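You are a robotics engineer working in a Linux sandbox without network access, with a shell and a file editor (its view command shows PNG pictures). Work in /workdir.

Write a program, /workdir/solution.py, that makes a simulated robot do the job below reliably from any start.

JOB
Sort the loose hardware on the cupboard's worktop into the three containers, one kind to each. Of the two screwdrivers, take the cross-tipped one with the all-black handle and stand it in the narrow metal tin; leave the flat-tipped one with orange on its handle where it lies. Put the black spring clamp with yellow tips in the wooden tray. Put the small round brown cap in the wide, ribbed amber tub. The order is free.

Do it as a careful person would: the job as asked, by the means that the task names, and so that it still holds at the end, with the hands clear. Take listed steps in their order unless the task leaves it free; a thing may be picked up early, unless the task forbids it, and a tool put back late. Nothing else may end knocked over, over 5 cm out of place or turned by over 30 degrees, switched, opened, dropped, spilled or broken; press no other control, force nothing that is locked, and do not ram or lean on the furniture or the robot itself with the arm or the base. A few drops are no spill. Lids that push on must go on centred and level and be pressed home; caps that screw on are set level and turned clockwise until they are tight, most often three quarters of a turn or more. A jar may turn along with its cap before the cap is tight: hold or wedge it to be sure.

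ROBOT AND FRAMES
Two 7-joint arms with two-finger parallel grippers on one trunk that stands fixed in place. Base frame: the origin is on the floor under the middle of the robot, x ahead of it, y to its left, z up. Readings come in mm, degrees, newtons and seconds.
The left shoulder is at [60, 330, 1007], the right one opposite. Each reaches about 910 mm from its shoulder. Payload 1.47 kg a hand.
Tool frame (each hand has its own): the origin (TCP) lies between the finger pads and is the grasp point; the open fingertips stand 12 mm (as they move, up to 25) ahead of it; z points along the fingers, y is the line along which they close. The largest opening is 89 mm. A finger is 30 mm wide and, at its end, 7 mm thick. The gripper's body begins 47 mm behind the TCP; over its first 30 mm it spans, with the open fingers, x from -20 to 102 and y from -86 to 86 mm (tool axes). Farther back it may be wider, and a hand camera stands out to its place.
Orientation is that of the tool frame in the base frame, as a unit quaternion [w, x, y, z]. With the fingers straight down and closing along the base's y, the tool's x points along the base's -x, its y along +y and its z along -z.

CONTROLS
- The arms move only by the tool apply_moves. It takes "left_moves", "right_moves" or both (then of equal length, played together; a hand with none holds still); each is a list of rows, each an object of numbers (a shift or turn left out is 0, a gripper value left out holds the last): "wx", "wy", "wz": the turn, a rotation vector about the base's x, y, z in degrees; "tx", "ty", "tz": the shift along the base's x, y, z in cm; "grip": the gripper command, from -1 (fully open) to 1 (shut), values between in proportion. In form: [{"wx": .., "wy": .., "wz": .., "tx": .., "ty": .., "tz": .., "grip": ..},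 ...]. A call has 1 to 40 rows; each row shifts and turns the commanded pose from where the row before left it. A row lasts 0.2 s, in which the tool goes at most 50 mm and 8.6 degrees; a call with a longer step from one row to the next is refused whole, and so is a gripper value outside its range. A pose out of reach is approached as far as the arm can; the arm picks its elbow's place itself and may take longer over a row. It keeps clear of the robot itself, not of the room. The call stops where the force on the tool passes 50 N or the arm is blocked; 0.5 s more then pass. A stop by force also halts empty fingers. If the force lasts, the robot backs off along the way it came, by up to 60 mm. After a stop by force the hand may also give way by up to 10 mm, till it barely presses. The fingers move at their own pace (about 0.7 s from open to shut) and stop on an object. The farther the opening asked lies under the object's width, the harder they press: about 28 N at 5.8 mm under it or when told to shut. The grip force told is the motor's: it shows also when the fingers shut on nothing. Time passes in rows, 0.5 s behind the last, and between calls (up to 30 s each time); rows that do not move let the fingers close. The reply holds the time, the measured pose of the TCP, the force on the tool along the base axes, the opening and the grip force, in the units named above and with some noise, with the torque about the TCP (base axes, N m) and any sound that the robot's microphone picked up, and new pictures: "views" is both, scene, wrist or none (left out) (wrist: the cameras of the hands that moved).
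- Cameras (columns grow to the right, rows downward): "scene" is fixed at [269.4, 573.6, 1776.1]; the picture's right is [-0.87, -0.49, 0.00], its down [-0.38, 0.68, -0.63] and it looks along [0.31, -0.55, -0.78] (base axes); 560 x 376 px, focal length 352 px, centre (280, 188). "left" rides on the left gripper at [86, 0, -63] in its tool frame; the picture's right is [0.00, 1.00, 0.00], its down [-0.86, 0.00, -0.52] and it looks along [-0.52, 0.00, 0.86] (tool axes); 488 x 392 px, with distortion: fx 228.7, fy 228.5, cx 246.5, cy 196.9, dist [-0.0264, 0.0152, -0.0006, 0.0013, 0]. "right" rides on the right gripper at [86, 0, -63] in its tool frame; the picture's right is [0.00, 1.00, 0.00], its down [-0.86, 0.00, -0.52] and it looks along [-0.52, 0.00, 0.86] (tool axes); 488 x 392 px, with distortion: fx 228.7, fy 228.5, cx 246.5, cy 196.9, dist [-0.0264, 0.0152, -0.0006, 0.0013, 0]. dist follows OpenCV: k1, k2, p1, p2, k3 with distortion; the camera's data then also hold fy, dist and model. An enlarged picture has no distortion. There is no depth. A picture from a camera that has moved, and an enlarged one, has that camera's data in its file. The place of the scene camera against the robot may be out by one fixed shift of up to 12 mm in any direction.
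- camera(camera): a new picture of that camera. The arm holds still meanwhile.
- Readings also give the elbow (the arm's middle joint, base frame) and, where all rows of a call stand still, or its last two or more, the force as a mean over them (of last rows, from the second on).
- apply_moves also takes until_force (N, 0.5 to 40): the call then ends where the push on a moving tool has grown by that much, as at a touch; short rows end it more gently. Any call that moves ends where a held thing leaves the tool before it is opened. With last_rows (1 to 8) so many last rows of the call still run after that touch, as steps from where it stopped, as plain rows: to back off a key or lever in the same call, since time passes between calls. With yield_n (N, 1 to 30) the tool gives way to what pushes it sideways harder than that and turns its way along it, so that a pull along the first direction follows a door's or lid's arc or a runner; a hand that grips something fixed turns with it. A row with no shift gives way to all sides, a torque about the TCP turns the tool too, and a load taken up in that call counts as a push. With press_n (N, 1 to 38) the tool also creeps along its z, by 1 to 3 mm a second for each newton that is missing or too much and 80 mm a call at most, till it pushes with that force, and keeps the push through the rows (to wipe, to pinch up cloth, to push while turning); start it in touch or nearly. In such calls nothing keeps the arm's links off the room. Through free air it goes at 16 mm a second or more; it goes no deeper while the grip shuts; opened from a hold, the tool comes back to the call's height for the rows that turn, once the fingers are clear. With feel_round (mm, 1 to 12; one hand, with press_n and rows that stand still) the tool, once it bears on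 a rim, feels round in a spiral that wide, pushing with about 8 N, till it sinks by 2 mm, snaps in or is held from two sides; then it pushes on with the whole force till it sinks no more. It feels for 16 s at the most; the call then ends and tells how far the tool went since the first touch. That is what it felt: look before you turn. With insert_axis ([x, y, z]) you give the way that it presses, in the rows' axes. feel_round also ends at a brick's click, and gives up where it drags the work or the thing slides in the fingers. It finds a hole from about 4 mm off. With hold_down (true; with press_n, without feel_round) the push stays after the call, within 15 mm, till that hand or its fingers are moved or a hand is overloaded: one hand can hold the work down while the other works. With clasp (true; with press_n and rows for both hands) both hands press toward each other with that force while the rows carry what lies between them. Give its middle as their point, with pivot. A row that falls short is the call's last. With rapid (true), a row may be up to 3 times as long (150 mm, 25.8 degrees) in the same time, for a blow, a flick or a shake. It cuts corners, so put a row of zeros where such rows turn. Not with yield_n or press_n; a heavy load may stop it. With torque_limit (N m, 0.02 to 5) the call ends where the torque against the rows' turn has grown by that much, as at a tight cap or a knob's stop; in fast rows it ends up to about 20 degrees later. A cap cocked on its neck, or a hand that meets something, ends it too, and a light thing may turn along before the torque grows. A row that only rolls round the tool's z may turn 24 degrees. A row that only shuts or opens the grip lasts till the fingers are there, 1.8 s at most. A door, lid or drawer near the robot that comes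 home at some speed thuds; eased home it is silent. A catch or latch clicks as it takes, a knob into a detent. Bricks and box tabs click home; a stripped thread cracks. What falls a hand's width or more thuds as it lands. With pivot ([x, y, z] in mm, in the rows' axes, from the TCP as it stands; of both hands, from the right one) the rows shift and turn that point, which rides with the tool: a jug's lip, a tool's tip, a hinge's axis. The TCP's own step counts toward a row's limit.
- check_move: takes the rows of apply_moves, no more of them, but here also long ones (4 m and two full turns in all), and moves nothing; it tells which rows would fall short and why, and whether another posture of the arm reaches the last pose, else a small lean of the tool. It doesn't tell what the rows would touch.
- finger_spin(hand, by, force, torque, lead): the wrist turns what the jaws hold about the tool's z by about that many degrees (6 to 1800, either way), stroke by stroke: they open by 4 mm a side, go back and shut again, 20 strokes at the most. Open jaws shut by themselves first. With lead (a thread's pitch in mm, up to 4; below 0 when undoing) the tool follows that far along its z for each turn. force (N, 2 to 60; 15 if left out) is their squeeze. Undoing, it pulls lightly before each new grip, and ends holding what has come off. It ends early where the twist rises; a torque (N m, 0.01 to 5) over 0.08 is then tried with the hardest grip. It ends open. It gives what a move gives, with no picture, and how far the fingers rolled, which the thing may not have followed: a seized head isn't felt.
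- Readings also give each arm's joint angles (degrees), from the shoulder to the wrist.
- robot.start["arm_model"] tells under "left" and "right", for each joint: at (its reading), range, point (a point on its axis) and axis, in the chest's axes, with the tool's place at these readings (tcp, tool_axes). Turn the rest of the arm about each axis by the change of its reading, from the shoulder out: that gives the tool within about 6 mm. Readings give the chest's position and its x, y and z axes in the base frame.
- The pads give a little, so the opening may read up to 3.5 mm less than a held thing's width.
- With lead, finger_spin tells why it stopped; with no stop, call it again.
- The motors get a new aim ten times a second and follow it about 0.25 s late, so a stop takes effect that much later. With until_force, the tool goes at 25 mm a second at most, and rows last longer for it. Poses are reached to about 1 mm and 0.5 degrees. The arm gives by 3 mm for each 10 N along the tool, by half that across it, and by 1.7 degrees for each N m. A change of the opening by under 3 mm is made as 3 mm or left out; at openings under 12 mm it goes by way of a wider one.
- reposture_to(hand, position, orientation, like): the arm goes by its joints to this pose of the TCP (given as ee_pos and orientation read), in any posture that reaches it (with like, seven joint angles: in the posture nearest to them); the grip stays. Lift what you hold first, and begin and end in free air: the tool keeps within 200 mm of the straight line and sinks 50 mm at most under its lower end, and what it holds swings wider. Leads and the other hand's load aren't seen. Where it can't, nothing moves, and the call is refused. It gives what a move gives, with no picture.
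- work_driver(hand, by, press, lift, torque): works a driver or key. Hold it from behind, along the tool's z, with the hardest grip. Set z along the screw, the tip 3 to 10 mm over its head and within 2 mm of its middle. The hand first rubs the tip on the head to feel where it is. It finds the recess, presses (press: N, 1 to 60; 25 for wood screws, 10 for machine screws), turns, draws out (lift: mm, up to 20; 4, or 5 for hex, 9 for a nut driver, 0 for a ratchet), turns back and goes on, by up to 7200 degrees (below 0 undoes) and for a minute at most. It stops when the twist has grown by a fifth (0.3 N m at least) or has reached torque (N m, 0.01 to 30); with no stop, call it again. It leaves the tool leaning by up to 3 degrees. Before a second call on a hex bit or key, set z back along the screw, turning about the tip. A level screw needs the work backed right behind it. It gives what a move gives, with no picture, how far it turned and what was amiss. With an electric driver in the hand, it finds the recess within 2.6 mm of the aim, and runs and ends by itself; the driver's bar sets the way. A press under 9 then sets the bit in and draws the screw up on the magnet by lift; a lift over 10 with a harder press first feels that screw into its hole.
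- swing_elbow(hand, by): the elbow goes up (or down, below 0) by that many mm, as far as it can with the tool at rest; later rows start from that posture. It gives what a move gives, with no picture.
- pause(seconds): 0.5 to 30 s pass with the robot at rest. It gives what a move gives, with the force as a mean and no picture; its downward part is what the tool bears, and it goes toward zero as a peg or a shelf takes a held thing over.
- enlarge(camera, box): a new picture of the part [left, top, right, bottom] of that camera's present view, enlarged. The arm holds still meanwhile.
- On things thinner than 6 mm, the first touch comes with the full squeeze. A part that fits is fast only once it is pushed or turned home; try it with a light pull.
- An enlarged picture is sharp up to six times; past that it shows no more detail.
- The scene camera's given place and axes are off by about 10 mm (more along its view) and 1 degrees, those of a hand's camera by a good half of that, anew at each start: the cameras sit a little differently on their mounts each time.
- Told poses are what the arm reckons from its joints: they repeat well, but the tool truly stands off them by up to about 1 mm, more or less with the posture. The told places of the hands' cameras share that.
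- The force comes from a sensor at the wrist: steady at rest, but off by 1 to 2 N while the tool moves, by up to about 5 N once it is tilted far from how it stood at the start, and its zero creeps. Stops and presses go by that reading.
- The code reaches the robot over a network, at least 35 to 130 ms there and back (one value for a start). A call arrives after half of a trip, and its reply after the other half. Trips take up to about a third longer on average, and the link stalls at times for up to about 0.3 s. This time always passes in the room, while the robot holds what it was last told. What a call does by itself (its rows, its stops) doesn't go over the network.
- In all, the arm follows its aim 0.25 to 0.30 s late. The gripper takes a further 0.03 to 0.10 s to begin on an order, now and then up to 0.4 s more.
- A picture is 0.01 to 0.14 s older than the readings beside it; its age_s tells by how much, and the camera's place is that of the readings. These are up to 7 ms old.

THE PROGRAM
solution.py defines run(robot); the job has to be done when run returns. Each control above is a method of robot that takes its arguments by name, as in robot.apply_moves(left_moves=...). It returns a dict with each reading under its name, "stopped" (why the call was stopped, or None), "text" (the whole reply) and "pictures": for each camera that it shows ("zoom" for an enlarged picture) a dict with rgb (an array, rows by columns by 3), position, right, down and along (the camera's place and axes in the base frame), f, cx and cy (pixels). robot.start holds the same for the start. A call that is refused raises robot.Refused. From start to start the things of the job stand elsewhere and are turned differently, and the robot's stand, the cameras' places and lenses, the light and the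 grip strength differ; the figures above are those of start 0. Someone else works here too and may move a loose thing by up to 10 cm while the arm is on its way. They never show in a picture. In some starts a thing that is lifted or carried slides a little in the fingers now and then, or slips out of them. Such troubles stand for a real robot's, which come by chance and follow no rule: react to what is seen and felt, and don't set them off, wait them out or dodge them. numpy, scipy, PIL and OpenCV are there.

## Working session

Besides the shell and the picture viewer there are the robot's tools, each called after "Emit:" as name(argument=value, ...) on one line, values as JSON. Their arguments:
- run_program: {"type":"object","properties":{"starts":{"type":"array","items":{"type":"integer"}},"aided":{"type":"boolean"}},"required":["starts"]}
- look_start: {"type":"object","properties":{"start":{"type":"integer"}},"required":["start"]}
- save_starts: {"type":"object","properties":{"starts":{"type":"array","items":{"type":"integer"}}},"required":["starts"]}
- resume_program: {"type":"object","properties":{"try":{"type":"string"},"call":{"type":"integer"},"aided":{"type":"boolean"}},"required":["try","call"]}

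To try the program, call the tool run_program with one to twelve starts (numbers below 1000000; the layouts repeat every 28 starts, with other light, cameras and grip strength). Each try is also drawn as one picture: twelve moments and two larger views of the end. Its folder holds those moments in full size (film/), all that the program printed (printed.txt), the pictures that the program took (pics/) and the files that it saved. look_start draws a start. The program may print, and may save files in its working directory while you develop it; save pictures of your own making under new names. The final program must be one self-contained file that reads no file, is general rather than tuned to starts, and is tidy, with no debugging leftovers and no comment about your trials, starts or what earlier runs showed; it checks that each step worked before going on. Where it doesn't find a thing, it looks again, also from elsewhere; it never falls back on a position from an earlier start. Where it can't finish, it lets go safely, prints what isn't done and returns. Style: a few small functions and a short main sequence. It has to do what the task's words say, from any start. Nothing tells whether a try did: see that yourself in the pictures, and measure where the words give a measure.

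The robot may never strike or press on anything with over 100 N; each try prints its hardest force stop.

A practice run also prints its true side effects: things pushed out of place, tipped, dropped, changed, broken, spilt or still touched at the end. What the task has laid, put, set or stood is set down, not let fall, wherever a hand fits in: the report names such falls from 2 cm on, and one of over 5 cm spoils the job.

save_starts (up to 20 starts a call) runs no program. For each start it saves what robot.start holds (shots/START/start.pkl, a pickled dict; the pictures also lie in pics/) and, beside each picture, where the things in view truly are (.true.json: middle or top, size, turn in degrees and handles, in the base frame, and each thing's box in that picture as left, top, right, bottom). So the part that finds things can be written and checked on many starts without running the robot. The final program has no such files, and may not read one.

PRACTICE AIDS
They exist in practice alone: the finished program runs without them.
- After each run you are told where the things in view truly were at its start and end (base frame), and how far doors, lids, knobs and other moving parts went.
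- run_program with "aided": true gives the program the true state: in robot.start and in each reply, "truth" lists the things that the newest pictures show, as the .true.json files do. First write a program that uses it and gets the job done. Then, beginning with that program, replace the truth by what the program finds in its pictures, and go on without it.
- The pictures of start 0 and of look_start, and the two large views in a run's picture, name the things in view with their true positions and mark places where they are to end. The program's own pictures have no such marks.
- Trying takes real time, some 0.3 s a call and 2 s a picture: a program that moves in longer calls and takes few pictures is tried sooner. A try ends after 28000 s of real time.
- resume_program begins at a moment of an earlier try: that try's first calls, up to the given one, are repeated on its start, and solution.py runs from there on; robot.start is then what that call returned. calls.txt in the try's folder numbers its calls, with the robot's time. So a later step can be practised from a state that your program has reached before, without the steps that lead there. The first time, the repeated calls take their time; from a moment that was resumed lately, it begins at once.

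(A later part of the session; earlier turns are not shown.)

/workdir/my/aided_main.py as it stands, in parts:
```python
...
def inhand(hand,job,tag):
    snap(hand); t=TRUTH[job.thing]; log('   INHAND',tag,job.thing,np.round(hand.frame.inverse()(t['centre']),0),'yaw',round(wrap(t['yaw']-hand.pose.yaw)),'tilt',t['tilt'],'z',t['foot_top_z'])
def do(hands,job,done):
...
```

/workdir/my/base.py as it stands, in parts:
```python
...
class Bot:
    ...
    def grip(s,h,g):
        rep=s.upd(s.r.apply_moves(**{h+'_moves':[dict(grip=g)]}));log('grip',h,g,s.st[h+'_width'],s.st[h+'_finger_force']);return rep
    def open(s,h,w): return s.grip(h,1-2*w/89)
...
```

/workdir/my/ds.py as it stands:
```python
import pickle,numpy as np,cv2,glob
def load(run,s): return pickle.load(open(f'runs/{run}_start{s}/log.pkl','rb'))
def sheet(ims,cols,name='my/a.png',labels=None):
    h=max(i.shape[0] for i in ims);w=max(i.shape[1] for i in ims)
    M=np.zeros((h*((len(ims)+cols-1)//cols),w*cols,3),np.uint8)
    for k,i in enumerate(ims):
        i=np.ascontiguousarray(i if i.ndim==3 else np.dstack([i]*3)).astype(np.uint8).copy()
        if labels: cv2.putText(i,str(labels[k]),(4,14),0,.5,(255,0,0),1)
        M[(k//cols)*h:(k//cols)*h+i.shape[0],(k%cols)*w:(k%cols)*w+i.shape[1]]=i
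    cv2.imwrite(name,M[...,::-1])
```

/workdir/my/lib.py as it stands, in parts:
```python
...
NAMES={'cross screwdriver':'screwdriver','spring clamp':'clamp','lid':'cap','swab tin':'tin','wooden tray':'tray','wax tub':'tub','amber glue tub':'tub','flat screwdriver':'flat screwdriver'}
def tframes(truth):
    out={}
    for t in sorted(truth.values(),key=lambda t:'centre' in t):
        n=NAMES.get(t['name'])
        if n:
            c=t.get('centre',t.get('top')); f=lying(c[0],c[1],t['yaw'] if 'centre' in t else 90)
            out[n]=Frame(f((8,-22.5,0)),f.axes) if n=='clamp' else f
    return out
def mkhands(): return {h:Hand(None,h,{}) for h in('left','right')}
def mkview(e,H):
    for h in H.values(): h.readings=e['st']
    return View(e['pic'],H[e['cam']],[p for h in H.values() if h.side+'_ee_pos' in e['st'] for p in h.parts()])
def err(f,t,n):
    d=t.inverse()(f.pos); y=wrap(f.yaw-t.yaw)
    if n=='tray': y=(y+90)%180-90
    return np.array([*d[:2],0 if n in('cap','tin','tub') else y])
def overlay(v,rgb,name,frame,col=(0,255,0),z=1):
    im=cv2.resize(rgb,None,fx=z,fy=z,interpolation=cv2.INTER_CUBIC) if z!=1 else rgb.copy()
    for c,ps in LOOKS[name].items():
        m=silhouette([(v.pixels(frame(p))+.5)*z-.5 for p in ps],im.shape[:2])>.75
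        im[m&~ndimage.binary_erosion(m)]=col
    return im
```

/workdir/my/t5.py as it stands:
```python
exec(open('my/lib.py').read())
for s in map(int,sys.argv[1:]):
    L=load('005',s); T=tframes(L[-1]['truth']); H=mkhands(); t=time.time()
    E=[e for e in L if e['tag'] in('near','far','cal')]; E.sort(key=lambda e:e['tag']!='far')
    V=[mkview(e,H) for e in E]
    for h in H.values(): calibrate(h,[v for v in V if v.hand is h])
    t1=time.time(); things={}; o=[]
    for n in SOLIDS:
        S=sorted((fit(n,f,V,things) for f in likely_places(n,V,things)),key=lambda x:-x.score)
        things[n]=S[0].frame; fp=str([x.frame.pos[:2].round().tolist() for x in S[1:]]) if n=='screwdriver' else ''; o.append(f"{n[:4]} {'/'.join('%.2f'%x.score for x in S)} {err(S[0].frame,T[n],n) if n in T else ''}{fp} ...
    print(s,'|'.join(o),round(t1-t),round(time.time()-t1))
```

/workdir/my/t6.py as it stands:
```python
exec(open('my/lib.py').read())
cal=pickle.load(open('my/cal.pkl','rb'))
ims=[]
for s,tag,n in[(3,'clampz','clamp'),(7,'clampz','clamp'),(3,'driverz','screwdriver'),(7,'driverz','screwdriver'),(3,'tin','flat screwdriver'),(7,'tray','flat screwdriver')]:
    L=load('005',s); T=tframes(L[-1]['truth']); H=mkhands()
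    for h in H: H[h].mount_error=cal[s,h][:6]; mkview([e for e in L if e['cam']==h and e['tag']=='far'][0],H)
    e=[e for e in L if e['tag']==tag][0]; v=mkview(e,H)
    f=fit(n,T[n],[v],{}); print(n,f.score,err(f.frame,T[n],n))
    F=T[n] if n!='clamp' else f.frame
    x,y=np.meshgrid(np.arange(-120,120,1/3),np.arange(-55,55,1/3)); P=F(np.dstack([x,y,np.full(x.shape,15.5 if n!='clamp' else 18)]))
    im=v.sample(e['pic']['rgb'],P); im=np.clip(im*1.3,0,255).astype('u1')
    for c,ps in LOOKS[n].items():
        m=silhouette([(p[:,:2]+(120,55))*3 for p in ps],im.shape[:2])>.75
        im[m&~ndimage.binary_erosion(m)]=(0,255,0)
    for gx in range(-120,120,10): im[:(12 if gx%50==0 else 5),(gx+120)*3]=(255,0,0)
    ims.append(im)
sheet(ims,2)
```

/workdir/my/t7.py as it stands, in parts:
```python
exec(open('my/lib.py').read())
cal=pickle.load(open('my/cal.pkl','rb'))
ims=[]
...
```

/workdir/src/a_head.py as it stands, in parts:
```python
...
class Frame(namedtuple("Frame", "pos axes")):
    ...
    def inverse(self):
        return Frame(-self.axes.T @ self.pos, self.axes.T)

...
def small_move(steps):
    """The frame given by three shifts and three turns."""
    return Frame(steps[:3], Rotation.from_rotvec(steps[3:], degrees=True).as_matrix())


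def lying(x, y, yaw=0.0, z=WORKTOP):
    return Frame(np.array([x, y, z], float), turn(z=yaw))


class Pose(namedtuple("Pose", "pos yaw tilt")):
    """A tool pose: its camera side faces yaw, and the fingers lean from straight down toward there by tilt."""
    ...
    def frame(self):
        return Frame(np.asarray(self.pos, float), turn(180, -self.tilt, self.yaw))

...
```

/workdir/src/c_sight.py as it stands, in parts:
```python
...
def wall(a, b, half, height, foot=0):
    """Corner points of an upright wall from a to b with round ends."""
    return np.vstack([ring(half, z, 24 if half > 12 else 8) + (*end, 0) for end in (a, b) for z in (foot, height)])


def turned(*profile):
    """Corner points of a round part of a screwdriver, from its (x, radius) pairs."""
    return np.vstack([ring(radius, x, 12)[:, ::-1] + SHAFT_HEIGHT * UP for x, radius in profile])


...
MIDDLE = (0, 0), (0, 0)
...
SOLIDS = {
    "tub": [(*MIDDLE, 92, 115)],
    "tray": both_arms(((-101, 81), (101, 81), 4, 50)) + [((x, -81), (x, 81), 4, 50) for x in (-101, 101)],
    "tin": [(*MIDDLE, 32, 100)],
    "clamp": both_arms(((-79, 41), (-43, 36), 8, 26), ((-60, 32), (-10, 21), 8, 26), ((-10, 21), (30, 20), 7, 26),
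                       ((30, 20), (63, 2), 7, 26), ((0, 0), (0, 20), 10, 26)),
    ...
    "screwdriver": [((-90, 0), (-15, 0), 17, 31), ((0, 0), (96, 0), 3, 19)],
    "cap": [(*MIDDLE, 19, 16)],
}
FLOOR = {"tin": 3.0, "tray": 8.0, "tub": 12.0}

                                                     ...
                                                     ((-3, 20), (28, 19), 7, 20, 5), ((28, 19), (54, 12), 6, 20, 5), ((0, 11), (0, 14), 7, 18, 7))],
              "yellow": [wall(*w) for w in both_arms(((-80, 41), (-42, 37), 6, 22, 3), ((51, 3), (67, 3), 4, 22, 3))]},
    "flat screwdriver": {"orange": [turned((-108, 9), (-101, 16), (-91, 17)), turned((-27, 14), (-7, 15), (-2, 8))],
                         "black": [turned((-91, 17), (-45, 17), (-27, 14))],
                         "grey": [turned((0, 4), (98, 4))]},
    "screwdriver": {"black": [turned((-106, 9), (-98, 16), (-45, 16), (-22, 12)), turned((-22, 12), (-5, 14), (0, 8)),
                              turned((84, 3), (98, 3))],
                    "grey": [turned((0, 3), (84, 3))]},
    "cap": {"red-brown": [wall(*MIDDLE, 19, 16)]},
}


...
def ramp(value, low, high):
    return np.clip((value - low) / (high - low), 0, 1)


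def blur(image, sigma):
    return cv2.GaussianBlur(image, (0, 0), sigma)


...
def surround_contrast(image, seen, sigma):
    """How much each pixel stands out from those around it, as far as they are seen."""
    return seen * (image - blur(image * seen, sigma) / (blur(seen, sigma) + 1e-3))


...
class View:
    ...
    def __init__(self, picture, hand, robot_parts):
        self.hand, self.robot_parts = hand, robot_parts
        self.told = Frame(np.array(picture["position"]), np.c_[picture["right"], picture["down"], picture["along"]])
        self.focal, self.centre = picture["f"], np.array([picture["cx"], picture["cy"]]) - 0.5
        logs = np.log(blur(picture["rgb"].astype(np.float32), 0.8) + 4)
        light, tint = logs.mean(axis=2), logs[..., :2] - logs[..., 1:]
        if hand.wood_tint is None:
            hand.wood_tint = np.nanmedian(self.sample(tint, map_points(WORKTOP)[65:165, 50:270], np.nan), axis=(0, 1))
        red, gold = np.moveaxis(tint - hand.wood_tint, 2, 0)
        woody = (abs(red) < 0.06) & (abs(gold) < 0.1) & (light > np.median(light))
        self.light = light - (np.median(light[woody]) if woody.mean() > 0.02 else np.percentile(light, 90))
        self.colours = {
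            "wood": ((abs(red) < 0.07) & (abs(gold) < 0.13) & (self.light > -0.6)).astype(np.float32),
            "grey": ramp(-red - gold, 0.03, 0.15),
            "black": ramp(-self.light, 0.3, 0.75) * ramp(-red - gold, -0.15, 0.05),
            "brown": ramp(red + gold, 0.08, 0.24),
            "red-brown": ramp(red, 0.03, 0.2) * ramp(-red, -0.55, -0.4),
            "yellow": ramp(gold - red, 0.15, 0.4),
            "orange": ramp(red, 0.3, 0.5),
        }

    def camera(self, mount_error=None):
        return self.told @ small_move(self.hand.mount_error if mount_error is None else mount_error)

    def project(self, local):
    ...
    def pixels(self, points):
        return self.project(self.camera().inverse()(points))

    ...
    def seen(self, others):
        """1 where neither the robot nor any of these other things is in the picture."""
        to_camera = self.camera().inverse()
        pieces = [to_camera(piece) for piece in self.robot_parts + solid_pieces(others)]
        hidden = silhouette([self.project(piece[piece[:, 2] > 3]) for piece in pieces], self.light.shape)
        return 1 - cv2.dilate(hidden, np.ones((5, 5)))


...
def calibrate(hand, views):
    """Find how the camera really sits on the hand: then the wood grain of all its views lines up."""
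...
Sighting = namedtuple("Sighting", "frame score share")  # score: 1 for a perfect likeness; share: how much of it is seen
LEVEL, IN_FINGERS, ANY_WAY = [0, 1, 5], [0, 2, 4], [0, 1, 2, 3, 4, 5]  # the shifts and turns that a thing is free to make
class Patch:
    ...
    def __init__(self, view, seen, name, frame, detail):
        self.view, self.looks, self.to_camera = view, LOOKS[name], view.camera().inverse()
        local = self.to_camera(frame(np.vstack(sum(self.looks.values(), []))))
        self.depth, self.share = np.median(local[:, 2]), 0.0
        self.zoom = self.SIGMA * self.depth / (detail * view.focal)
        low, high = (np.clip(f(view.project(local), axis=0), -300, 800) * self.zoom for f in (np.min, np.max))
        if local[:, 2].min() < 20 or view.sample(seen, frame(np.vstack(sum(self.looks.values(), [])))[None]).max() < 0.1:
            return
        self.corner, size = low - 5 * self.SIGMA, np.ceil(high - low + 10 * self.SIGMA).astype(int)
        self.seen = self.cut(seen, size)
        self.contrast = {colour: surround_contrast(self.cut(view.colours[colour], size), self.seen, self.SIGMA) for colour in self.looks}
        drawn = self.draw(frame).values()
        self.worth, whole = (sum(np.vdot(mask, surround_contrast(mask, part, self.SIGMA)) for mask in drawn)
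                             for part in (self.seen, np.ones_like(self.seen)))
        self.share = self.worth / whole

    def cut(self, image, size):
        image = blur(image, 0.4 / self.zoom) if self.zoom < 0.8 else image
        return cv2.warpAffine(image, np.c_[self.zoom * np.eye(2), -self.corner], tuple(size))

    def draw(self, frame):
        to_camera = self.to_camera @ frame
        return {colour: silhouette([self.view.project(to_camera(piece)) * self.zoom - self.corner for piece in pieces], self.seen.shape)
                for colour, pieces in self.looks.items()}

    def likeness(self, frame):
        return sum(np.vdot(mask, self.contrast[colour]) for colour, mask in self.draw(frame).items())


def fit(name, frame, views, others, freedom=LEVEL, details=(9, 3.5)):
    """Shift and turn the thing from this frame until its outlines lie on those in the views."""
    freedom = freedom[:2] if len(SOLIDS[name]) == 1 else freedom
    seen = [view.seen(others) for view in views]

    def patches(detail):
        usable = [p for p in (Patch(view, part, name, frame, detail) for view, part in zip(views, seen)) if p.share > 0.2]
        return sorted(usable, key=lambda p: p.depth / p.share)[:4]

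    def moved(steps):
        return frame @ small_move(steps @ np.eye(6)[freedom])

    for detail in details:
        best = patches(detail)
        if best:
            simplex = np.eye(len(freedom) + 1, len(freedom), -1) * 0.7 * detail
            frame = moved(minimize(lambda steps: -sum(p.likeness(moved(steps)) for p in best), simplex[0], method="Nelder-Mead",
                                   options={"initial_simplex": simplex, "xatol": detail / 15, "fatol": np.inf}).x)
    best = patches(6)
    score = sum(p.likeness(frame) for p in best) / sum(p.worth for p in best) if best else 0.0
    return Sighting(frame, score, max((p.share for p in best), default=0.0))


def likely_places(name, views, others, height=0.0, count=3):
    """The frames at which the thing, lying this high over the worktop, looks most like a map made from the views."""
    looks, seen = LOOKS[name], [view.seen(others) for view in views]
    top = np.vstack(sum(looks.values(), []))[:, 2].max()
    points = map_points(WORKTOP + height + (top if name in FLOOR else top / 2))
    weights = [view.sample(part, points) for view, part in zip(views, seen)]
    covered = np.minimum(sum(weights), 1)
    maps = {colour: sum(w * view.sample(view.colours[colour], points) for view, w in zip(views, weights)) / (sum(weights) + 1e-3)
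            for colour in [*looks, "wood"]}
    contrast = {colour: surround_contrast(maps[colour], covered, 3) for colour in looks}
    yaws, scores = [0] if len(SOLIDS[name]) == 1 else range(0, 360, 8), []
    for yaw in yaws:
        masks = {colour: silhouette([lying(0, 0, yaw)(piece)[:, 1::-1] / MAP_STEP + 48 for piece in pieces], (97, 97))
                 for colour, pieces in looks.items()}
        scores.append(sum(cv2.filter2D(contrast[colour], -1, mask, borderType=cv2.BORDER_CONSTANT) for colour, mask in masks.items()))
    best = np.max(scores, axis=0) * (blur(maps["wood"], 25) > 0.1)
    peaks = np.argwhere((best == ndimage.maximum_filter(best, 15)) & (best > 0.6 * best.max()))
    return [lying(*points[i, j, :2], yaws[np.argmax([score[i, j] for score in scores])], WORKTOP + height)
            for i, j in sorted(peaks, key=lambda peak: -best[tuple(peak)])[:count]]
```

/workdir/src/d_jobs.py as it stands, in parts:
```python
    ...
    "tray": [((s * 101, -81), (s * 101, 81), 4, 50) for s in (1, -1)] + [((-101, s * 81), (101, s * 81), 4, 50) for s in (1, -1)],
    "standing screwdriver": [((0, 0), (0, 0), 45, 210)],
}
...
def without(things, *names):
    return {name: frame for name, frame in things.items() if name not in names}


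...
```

View /workdir/my/a.png

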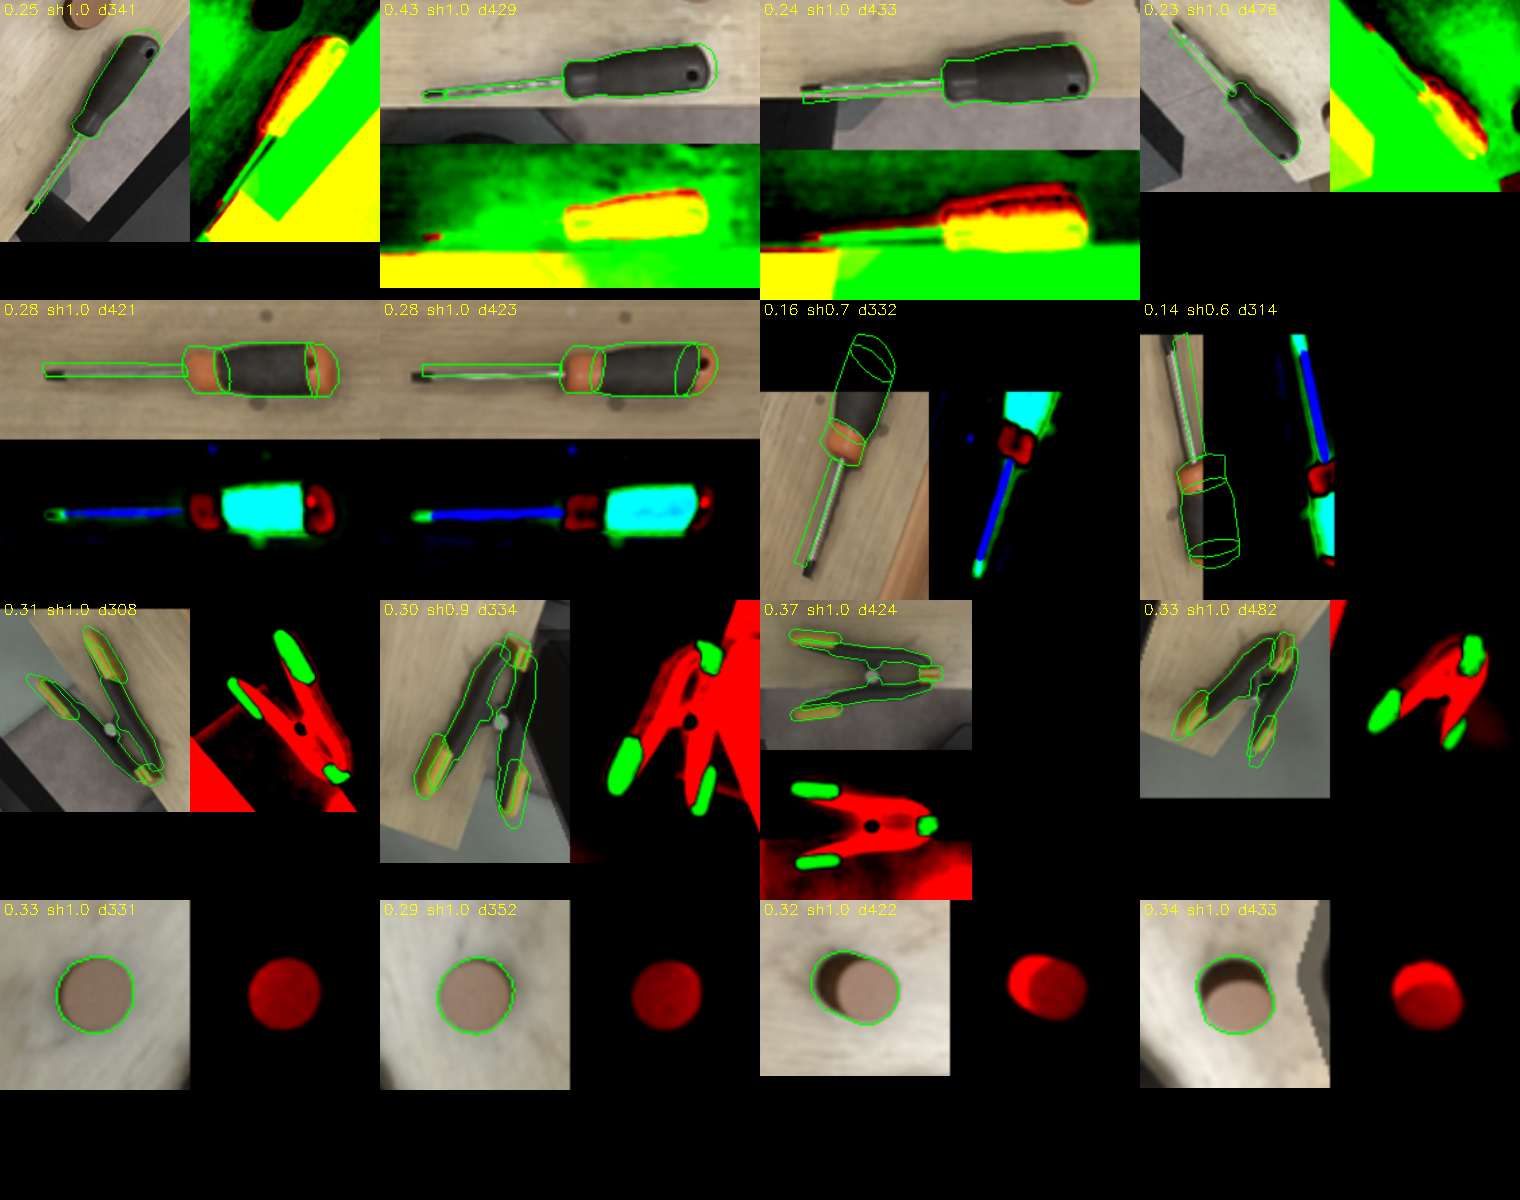

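```bash
cd /workdir && python - <<'E'
s=open('src/c_sight.py').read()
a=s.index('            "grey": ramp('); b=s.index('        }\n\n    def camera')
s=s[:a]+'''            "steel": (ramp(-red - gold, 0, 0.25) + ramp(-self.light, 0, 0.8)) / 2,
            "black": ramp(-self.light, 0.35, 0.8) * ramp(-red - gold, -0.08, 0.08),
            "brown": ramp(red + gold, 0.08, 0.24),
            "red-brown": ramp(red, 0.02, 0.3),
            "yellow": ramp(gold - red, 0.12, 0.35),
            "orange": ramp(red, 0.22, 0.38),
'''+s[b:]
s=s.replace('"grey": [turned((0, 4), (98, 4))]','"steel": [turned((0, 4), (98, 4))]').replace('''turned((-22, 12), (-5, 14), (0, 8)),
                              turned((84, 3), (98, 3))],
                    "grey": [turned((0, 3), (84, 3))]},''','''turned((-22, 12), (-5, 14), (0, 8))],
                    "steel": [turned((0, 3), (98, 3))]},''')
s=s.replace("((-80, 41), (-42, 37), 6, 22, 3), ((51, 3), (67, 3), 4, 22, 3)","((-80, 41), (-42, 37), 6, 20, 7), ((51, 3), (67, 3), 4, 21, 5)")
a=s.index('        drawn = self.draw(frame)'); b=s.index('    def cut(')
s=s[:a]+'''        drawn = sum(self.draw(frame).values())
        outline = cv2.morphologyEx(np.minimum(drawn, 1), cv2.MORPH_GRADIENT, np.ones((3, 3)))
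        self.share = np.vdot(outline, self.seen) / (outline.sum() + 1)

'''+s[b:]
s=s.replace('''

def fit(name''','''
    def moments(self, frame):
        """For each colour, the sums for correlating the thing's own contrast with the picture's near it."""
        drawn, sums = self.draw(frame), []
        for colour, mask in drawn.items():
            near = blur(mask, self.SIGMA) > 0.03
            if colour == "steel":
                near &= blur(drawn["black"], self.SIGMA) < 0.03
            own, shown = (blur(image, self.SIGMA / 2)[near] for image in (surround_contrast(mask, self.seen, self.SIGMA), self.contrast[colour]))
            sums.append([own @ shown, own @ own, shown @ shown])
        return np.array(sums)


def fit(name''')
a=s.index('    best = patches(6)'); b=s.index('def likely_places')
s=s[:a]+'''    best = patches(6)
    if not best:
        return Sighting(frame, 0.0, 0.0)
    both, own, shown = sum(p.moments(frame) for p in best).T
    correlations = np.maximum(both / np.sqrt(own * (shown + 0.02 * own) + 1e-6), 0)
    return Sighting(frame, correlations.prod() ** (1 / len(correlations)), max(p.share for p in best))


'''+s[b:]
open('src/c_sight.py','w').write(s)
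E
python my/t6.py; python my/t5.py 0 1 2 3 4 5 & python my/t5.py 6 7 8 9 10 11; wait
```

```text
clamp 0.8565647 [ 0.8 -0.5  0.1]
clamp 0.87171644 [ 0.2  0.3 -0.3]
screwdriver 0.9110775 [ 1.9 -0.   0.2]
screwdriver 0.86544216 [2.3 0.4 0.6]
flat screwdriver 0.7586105 [-1.9  2.3  4.5]
flat screwdriver 0.5681519 [3.4 3.8 2.9]
0 tub 0.84 [-0.5 0.4 0. ]|tray 0.71 [-0.9 0.2 0.4]|tin 0.74 [-1.2 0.2 0. ]|clam 0.77 [-3.  1.6 -0.6]|flat 0.53/0.17/0.00 [1.1 3.7 1.4]|scre 0.78/0.49/0.45 [-2.5 -1.8 -0.1][[705.0, -395.0], [603.0, -395.0]]|cap 0.74 [-0.8 0.1 0. ] 2 3
1 tub 0.85 [0.1 -0.3 0. ]|tray 0.72 [3.2 2.3 0.2]|tin 0.91 [3. 1.3 0. ]|clam 0.71 [-2.6 -1.9 -0.2]|flat 0.35/0.23/0.00 [4.7 2.2 3.3]|scre 0.78/0.50/0.46 [2.4 0.1 -0.3][[595.0, -346.0], [667.0, -347.0]]|cap 0.83 [-0.1 0.7 0. ] 2 3
2 tub 0.88 [0.5 -1.  0. ]|tray 0.79 [-1.8 -0.1 0.1]|tin 0.80 [-3.2 -0.5 0. ]|clam 0.70 [0. 0. 0.1]|flat 0.60/0.19/0.00 [-0.5 1.9 1.3]|scre 0.63/0.51/0.48 [-1.1 -0.5 -0.5][[770.0, -396.0], [679.0, -395.0]]|cap 0.76 [-0.6 1.1 0. ] 2 3
3 tub 0.85 [-0.3 -0.8 0. ]|tray 0.80 [0.3 -1.3 -0.2]|tin 0.83 [0.5 -1.5 0. ]|clam 0.71 [1.5 0. 0.6]|flat 0.58/0.24/0.00 [1. 1.8 1.3]|scre 0.73/0.48/0.24 [4.3 -4. -1.3][[612.0, -346.0], [507.0, -47.0]]|cap 0.77 [-0.6 -0.4 0. ] 2 3
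4 tub 0.85 [-1.  1.3 0. ]|tray 0.64 [0.3 1.8 0.4]|tin 0.75 [-0.8 -0.4 0. ]|clam 0.73 [1.7 0.8 0.1]|flat 0.61/0.00/0.00 [1.5 3. 1.8]|scre 0.68/0.46/0.14 [3.9 -3. -1.4][[614.0, -395.0], [455.0, -214.0]]|cap 0.85 [-1.2 0.2 0. ] 2 3
5 tub 0.81 [-1.5 0.8 0. ]|tray 0.76 [-0.8 2.2 0.3]|tin 0.73 [-0.3 0.4 0. ]|clam 0.78 [-0.4 0.1 0.7]|flat 0.51/0.24/0.00 [1.7 5.5 2.7]|scre 0.84/0.49/0.46 [3.1 0.5 -0.4][[630.0, -346.0], [617.0, -346.0]]|cap 0.81 [-0.5 0.3 0. ] 2 3
6 tub 0.84 [-0.1 0.5 0. ]|tray 0.65 [-1.9 0.9 0.4]|tin 0.78 [-1.7 0.1 0. ]|clam 0.83 [-3.3 2. -0.1]|flat 0.57/0.26/0.00 [0.6 3.5 2.3]|scre 0.75/0.44/0.43 [5.8 -4. -1. ][[572.0, -394.0], [541.0, -394.0]]|cap 0.68 [-1.2 0.8 0. ] 3 3
7 tub 0.87 [0.1 -0.8 0. ]|tray 0.74 [0. -0.9 -0.3]|tin 0.70 [0.4 0.4 0. ]|clam 0.79 [2.8 0.4 -0.4]|flat 0.62/0.13 [1.9 2.2 1.5]|scre 0.48/0.41/0.14 [4.1 -3.3 -2.2][[771.0, -397.0], [401.0, -307.0]]|cap 0.87 [-0.3 0.6 0. ] 2 3
8 tub 0.84 [0.8 0.1 0. ]|tray 0.83 [1.9 1.9 -0.3]|tin 0.83 [1.2 1.6 0. ]|clam 0.62 [-3. -1.7 0. ]|flat 0.61/0.26/0.00 [2.7 4.7 2.3]|scre 0.67/0.46/0.43 [4.6 -1.3 -1.8][[816.0, -395.0], [617.0, -395.0]]|cap 0.80 [-1.1 1.4 0. ] 3 3
9 tub 0.87 [-0.8 1.3 0. ]|tray 0.84 [1.4 -1.5 -0.1]|tin 0.82 [1. -1.5 0. ]|clam 0.78 [-0.2 -1.6 0.4]|flat 0.54/0.26/0.00 [2.2 1.5 1.2]|scre 0.71/0.48/0.48 [4.7 -3.4 -1.5][[600.0, -345.0], [666.0, -345.0]]|cap 0.84 [-0.5 -0.4 0. ] 3 3
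10 tub 0.79 [0.3 -0.8 0. ]|tray 0.82 [0.2 2.5 0.3]|tin 0.75 [-0.6 1.1 0. ]|clam 0.77 [-2.3 -0.4 0.1]|flat 0.51/0.27/0.00 [2.7 4.4 1.9]|scre 0.75/0.48/0.45 [-1.9 -0.9 -0.2][[867.0, -443.0], [738.0, -445.0]]|cap 0.83 [-0.6 0.3 0. ] 2 3
11 tub 0.85 [-0.4 2.7 0. ]|tray 0.79 [0.1 0.1 0. ]|tin 0.90 [-0.4 0.6 0. ]|clam 0.60 [-1.5 0.2 -1.3]|flat 0.58/0.00/0.00 [1.3 2.4 1.2]|scre 0.70/0.40/0.06 [4.2 -2.8 -1.9][[612.0, -443.0], [445.0, -52.0]]|cap 0.76 [-0.6 1.2 0. ] 2 3
```

```bash
cd /workdir && python - <<'E'
s=open('src/c_sight.py').read()
a=s.index('        drawn, sums = self.draw'); b=s.index('            own, shown = (')
s=s[:a]+'''        drawn, sums = self.draw(frame), []
        around = blur(sum(drawn.values()), self.SIGMA) > 0.02
        for colour, mask in drawn.items():
            near = around & (blur(drawn["black"], self.SIGMA) < 0.02) if colour == "steel" else around
'''+s[b:]
open('src/c_sight.py','w').write(s)
E
cat > my/t8.py <<'E'
exec(open('my/lib.py').read())
import re
cal=pickle.load(open('my/cal.pkl','rb'))
for s in map(int,sys.argv[1:]):
    L=load('008',s); H=mkhands()
    for h in H: mkview([e for e in L if e['cam']==h][1],H)
    V=[mkview(e,H) for e in L]
    for h in H:
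        if s<12: H[h].mount_error=cal[s,h][:6]
        else: calibrate(H[h],[v for v in V if v.hand is H[h] and v.told.pos[2]>1130][:7])
    o=[]
    for i,(e,v) in enumerate(zip(L,V)):
        st=e['st']; h=e['cam']; T=tframes(e['truth']); p=np.array(st[h+'_ee_pos']); w=st[h+'_width']
        for n in('clamp','cap','screwdriver'):
            t=[t for t in e['truth'].values() if NAMES.get(t['name'])==n][0]
            d=np.hypot(*(T[n].pos-p)[:2])
            if p[2]<990 and d<50 and t['foot_top_z'][0]<852 and abs(st[h+'_finger_force'])<5 and t['centre'][2]<868:
                f=fit(n,T[n]@small_move(np.array([4,-4,0,0,0,3.])),[v],without(T,n))
                o.append(f"{n[:3]}{'H' if p[2]>950 else 'L'} {f.score:.2f} {err(f.frame,T[n],n)}".replace('[ ','[').replace('  ',' '))
    print(s,'|'.join(o))
E
echo 'def without(t,*n): return {k:v for k,v in t.items() if k not in n}' >> my/lib.py
(python my/t5.py 0 2 4 7 8 | sed 's/.*|flat/flat/'; python my/t8.py 6 7 8 9 10 11) & python my/t8.py 12 13 14 15 16 17; wait
```

```text
flat 0.52/0.16/0.00 [1.1 3.7 1.4]|scre 0.78/0.41/0.40 [-2.5 -1.8 -0.1][[705.0, -395.0], [603.0, -395.0]]|cap 0.74 [-0.8 0.1 0. ] 2 3
flat 0.58/0.18/0.00 [-0.5 1.9 1.3]|scre 0.62/0.41/0.40 [-1.1 -0.5 -0.5][[770.0, -396.0], [679.0, -395.0]]|cap 0.76 [-0.6 1.1 0. ] 2 3
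flat 0.59/0.00/0.00 [1.5 3. 1.8]|scre 0.67/0.39/0.14 [3.9 -3. -1.4][[614.0, -395.0], [455.0, -214.0]]|cap 0.85 [-1.2 0.2 0. ] 2 3
flat 0.60/0.15 [1.9 2.2 1.5]|scre 0.45/0.40/0.14 [4.1 -3.3 -2.2][[771.0, -397.0], [401.0, -307.0]]|cap 0.87 [-0.3 0.6 0. ] 2 3
flat 0.60/0.24/0.00 [2.7 4.7 2.3]|scre 0.67/0.41/0.37 [4.6 -1.3 -1.8][[816.0, -395.0], [617.0, -395.0]]|cap 0.80 [-1.1 1.4 0. ] 2 3
6 claH 0.84 [-3.3 2.5 0.1]|claL 0.68 [-3.7 2.7 -0.5]|capH 0.88 [-0.2 -0.2 0. ]|capL 0.90 [-0.5 -1.2 0. ]|capH 0.87 [-0.6 -0.7 0. ]|capL 0.88 [-1.6 -0.6 0. ]|scrH 0.73 [5. -1.6 0.1]|scrL 0.54 [7.5 -0.4 -0.1]|scrH 0.76 [3. -3.4 -1.8]|scrL 0.59 [7.1 -4.1 -1.9]
7 claH 0.86 [1.7 1.2 0.1]|claL 0.83 [1.6 1.2 -0. ]|capH 0.91 [0.4 -0.8 0. ]|capL 0.89 [-0.2 -0.9 0. ]|capL 0.87 [-0.3 -1.  0. ]|capH 0.89 [-0.9 -0.3 0. ]|capL 0.88 [-1.1 -1.5 0. ]|scrH 0.73 [5.7 0.1 -0.3]|scrL 0.57 [7.6 0.1 -0.4]|scrH 0.77 [4.6 1.2 1.4]|scrL 0.57 [7.5 0.8 0.9]
8 claH 0.82 [-1.3 -0.2 0.8]|claL 0.83 [-2.5 -0.6 0.5]|capH 0.88 [-0.5 0.1 0. ]|capL 0.85 [-1.2 -1.6 0. ]|capL 0.85 [-1.9 -2.2 0. ]|capH 0.89 [0.2 0.1 0. ]|capL 0.85 [0.5 -1.7 0. ]|scrH 0.77 [3.8 1.4 -0.2]|scrH 0.76 [4.9 2.6 0.1]|scrL 0.54 [5.9 2.9 -0. ]
9 claH 0.85 [-1.3 -1.  0.6]|claL 0.69 [-1.6 -1.1 0.3]|capH 0.92 [0.6 -0.5 0. ]|capL 0.85 [0.9 -0.8 0. ]|scrH 0.73 [4.7 -2.9 -0.7]|scrL 0.49 [7.9 -1.9 -0.6]
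10 capH 0.88 [-0.2 0.4 0. ]|capL 0.81 [-1.3 -1.5 0. ]|scrH 0.75 [5.3 -1.5 0.4]|scrL 0.47 [6.5 -1. -0.4]
11 claH 0.79 [-0.6 1.  0.1]|claL 0.67 [-0.3 1.5 -1. ]|capH 0.91 [-0.2 -0.2 0. ]|capL 0.89 [-0.6 -1.  0. ]|scrH 0.76 [3.8 -1. -0.2]|scrL 0.63 [5.6 -1. -0.6]
12 claH 0.84 [0.6 -0.2 0.1]|claL 0.82 [1.3 -0.4 -0.1]|capH 0.90 [-1.5 -1.4 0. ]|capL 0.89 [-2. -1.7 0. ]|scrH 0.84 [4.8 -0.9 -0.6]|scrL 0.62 [7.4 -0.4 -0.4]
13 claH 0.81 [2.3 2.6 -0.4]|claL 0.74 [-1.2 3.6 -0.9]|claH 0.87 [1.  3. -0.1]|claL 0.74 [1.3 2.4 -0.3]|capH 0.91 [-1.9 -3.1 0. ]|capL 0.93 [-2.7 -4.8 0. ]|scrH 0.84 [4.1 -1.8 -0.7]|scrL 0.62 [6.5 -1.5 -0.7]
14 claH 0.81 [-4.4 -0.3 -0.3]|claL 0.68 [-4.6 0.1 -1.5]|capH 0.86 [1. -0.9 0. ]|capL 0.88 [1.4 -2.  0. ]|scrH 0.78 [3.9 0.3 -0.1]|scrL 0.61 [6.2 0.8 -0. ]
15 claH 0.83 [-2.5 0.4 0.7]|claL 0.80 [-1.7 -0.1 0.7]|capH 0.90 [-2.2 -0.8 0. ]|capL 0.91 [-2. -0.7 0. ]|capH 0.87 [-1.2 -0.5 0. ]|capL 0.90 [-1.2 -1.1 0. ]|scrH 0.84 [2.5 -2.7 -0.4]|scrL 0.62 [4.9 -2.6 -0.1]
16 claH 0.82 [-0.9 1.6 0.2]|claH 0.87 [-0.8 1.1 0.1]|claL 0.75 [-1.2 1.4 0.3]|capH 0.85 [0.4 -1.6 0. ]|capL 0.88 [0.6 -2.3 0. ]|scrH 0.73 [5.6 -0.2 0. ]|scrL 0.52 [7.6 0.6 -0.7]
17 claH 0.83 [-0.7 0.6 0.3]|claL 0.82 [-0.8 0.4 0.2]|capH 0.89 [0.1 -1.1 0. ]|capL 0.87 [-0.5 -2.2 0. ]|scrH 0.77 [5.8 0. 0.1]|scrL 0.51 [7.  0.7 -0.2]|scrH 0.78 [5.1 0.9 0.8]|scrL 0.47 [7.3 0.8 0.5]
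```

```bash
cd /workdir && grep -h -A1 "g=1.00" runs/008_start*/trace.txt | grep -o -E " w [0-9.]+|closed [a-z]+" | paste - - | sort -k4 -k2n | awk '{a[$4]=a[$4]" "$2}END{for(k in a)print k,a[k]}'
python - <<'E'
s=open('src/c_sight.py').read()
s=s.replace("-sum(p.likeness(moved(steps)) for p in best)","-sum(p.likeness(moved(steps)) / p.depth for p in best)")
s=s.replace('''    "cap": [(*MIDDLE, 19, 16)],
''','''    "cap": [(*MIDDLE, 19, 16)],
    "standing screwdriver": [(*MIDDLE, 45, 210)],
''').replace('''    "cap": {"red-brown": [wall(*MIDDLE, 19, 16)]},
''','''    "cap": {"red-brown": [wall(*MIDDLE, 19, 16)]},
    "standing screwdriver": {"steel": [wall(*MIDDLE, 3, 207, 112)]},
''')
s=s.replace('''blur(drawn["black"], self.SIGMA) < 0.02) if colour == "steel" else around''','''blur(drawn.get("black", 0 * mask), self.SIGMA) < 0.02) if colour == "steel" else around''')
s=s.replace("    freedom = freedom[:2] if len(SOLIDS[name]) == 1 else freedom\n","    freedom = [axis for axis in freedom if axis != 5 or len(SOLIDS[name]) > 1]\n")
open('src/c_sight.py','w').write(s)
E
cat > my/t9.py <<'E'
exec(open('my/lib.py').read())
cal=pickle.load(open('my/cal.pkl','rb'))
def sh(a): return str(a).replace('[ ','[').replace('  ',' ').replace('  ',' ')
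for s in map(int,sys.argv[1:]):
    L=load('008',s); H=mkhands()
    for h in H: mkview([e for e in L if e['cam']==h][1],H); H[h].mount_error=cal[s,h][:6]
    V=[mkview(e,H) for e in L]; o=[]
    sp=[i for i in range(4,len(L)-4) if L[i]['cam']!=L[i-1]['cam'] and L[i+1]['cam']==L[i-1]['cam'] and L[i+2]['cam']==L[i]['cam']==L[i+3]['cam'] and L[i]['st'][L[i-1]['cam']+'_finger_force']>10]
    for i,(n,c) in zip(sp,[('clamp','tray'),('cap','tub'),('screwdriver','tin')]):
        T=tframes(L[0]['truth']|L[3]['truth']|L[i]['truth']); h=H[L[i-1]['cam']]; h.readings=L[i]['st']; hf=h.frame
        k=max(j for j in range(i) if L[j]['cam']==h.side and L[j]['st'][h.side+'_finger_force']<5)+1
        h.readings=L[k]['st']; held=h.frame.inverse()@tframes(L[k]['truth'])[n]; now=hf@held
        vs=[V[i-1],V[i]]; oth=without(T,n,c)
        f=fit(c,T[c]@small_move(np.array([5,-5,0,0,0,3.])),vs,{**oth,n:now}); o.append(f"{c} {f.score:.2f}/{f.share:.1f} {sh(err(f.frame,T[c],c))}")
        if n!='cap':
          for d in([0,0,0,0,0,0.],[12,0,0,0,0,0.],[-12,0,3,0,10,0.]):
            f=fit(n,now@small_move(np.array(d)),vs,{},IN_FINGERS); r=now.inverse()@f.frame
            o.append(f"{f.score:.2f} {sh(np.r_[r.pos[[0,2]],Rotation.from_matrix(r.axes).as_rotvec(degrees=True)[1]].round())}")
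        T=tframes(L[0]['truth']|L[3]['truth']|L[i+4]['truth'])
        if n=='screwdriver':
            S=max((fit('standing screwdriver',T['tin']@small_move(np.array([0,0,0,a,b,0.])),[V[i+3],V[i+4]],{},[0,1,3,4]) for a,b in product((-6,0,6),repeat=2)),key=lambda x:x.score)
            N=max((fit('standing screwdriver',T['tin']@small_move(np.array([0,0,0,a,b,0.])),V[:4],{},[0,1,3,4]) for a,b in product((-6,0,6),repeat=2)),key=lambda x:x.score)
        else:
            S=fit(n,T[n]@small_move(np.array([4,4,FLOOR[c],0,0,0.])),[V[i+4]],{}); N=fit(n,T[n]@small_move(np.array([4,4,FLOOR[c],0,0,0.])),V[:4],{})
        o.append(f"IN {S.score:.2f} empty {N.score:.2f}\n  ")
    print(s,'|'.join(o))
E
python my/t9.py 6 7 8 & python my/t9.py 9 10 11; wait
```

```text
cap  37.1 37.1 37.1 37.2 37.2 37.3 37.4 37.4 37.4 37.4 37.5 37.6 37.6 37.6 37.7 37.7
screwdriver  5.9 5.9 6.0 6.0 6.0 6.0 6.0 6.0 6.1 6.1 6.1 6.1 6.1 6.1 6.1
clamp  16.1 59.5 59.5 59.6 59.6 59.6 59.8 59.8 59.8 59.8 60.0 60.0
9 tray 0.84/0.7 [-0.5 1.3 -0.3]|0.68 [-0. -1. -1.]|0.67 [-1. -1. -1.]|0.67 [-0. -1. -1.]|IN 0.86 empty 0.00
  |tub 0.84/0.9 [0.4 1. 0. ]|IN 0.81 empty 0.24
  |tin 0.96/0.3 [-1.1 -0.3 0. ]|0.51 [6. -7. 6.]|0.53 [2. -7. 7.]|0.56 [-1. -6. 7.]|IN 0.39 empty 0.14
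  
10 tray 0.77/0.8 [0.9 2.1 0.7]|0.73 [2. -4. 1.]|0.73 [2. -4. 1.]|0.74 [1. -4. 1.]|IN 0.85 empty 0.00
  |tub 0.86/0.8 [0.3 -0.3 0. ]|IN 0.83 empty 0.22
  |tin 0.98/0.4 [1.2 1.5 0. ]|0.46 [1. -3. 3.]|0.42 [12. -3. 3.]|0.33 [-3. -6. 8.]|IN 0.29 empty 0.27
  
11 tray 0.77/0.8 [0.7 2.3 -0.1]|0.60 [-4. 2. 1.]|0.60 [-4. 3. 1.]|0.60 [-4. 3. 1.]|IN 0.85 empty 0.00
  |tub 0.86/0.9 [0.3 0.4 0. ]|IN 0.71 empty 0.19
  |tin 0.92/0.7 [0.9 0.5 0. ]|0.39 [-6. -7. 10.]|0.48 [8. -4. 5.]|0.44 [-4. -6. 8.]|IN 0.16 empty 0.16
  
6 tray 0.78/0.8 [2.2 0.1 0.2]|0.64 [-4. 2. -1.]|0.61 [-3. -2. -2.]|0.60 [-3. -2. -2.]|IN 0.86 empty 0.00
  |tub 0.83/0.9 [1.3 -0.5 0. ]|IN 0.47 empty 0.23
  |tin 0.94/0.6 [-0.5 0.3 0. ]|0.00 [-1. -1. 0.]|0.00 [-1. -1. 0.]|0.00 [-1. -1. -0.]|IN 0.14 empty 0.09
  
7 tray 0.68/0.8 [1.8 1.4 -0. ]|0.64 [-8. -5. -2.]|0.60 [-8. -7. -1.]|0.59 [-8. -7. -0.]|IN 0.84 empty 0.00
  |tub 0.87/0.8 [0.6 -1.5 0. ]|IN 0.80 empty 0.18
  |tin 0.94/0.2 [4.2 -0.1 0. ]|0.10 [-9. -10. 9.]|0.15 [ 7. -15. 10.]|0.08 [-5. -8. 4.]|IN 0.30 empty 0.31
  
8 tray 0.72/0.7 [2.1 3.8 0.1]|0.77 [-4. 4. 1.]|0.71 [-3. -1. -6.]|0.70 [-3. -1. -7.]|IN 0.86 empty 0.00
  |tub 0.80/0.9 [0.2 0. 0. ]|IN 0.79 empty 0.15
  |tin 0.97/0.3 [-1.3 1.5 0. ]|0.56 [1. -5. 3.]|0.55 [5. -5. 3.]|0.57 [1. -5. 3.]|IN 0.38 empty 0.11
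  
```

```bash
cd /workdir && cat > my/t10.py <<'E'
exec(open('my/lib.py').read())
cal=pickle.load(open('my/cal.pkl','rb')); ims=[]
for s in (6,7,10,11):
    L=load('008',s); H=mkhands()
    for h in H: mkview([e for e in L if e['cam']==h][1],H); H[h].mount_error=cal[s,h][:6]
    i=len(L)-5; V={j:mkview(L[j],H) for j in range(i-1,i+5)}; h=H[L[i-1]['cam']]; h.readings=L[i]['st']
    held=pinch=Pose(np.array([24.,0,880]),0,-16).frame.inverse()@lying(0,0,0); now=h.frame@held
    for j in (i-1,i):
        v=V[j]; seen=v.seen({}); im=overlay(v,(L[j]['pic']['rgb']*(.6+.4*seen[...,None])).astype('u1'),'screwdriver',now)
        ims.append(im[:260,110:380] )
    ims.append((np.dstack([v.colours['black'],v.colours['steel'],0*seen])*255)[:260,110:380])
    for j in (i+3,i+4):
        c=np.clip(V[j].pixels(tframes(L[j]['truth'])['tin']((0,0,140))).astype(int)-65,0,None); ims.append(cv2.resize(L[j]['pic']['rgb'][c[1]:c[1]+130,c[0]:c[0]+130],(260,260),interpolation=cv2.INTER_CUBIC))
sheet(ims,5)
E
python my/t10.py
```

```text
(no output)
```

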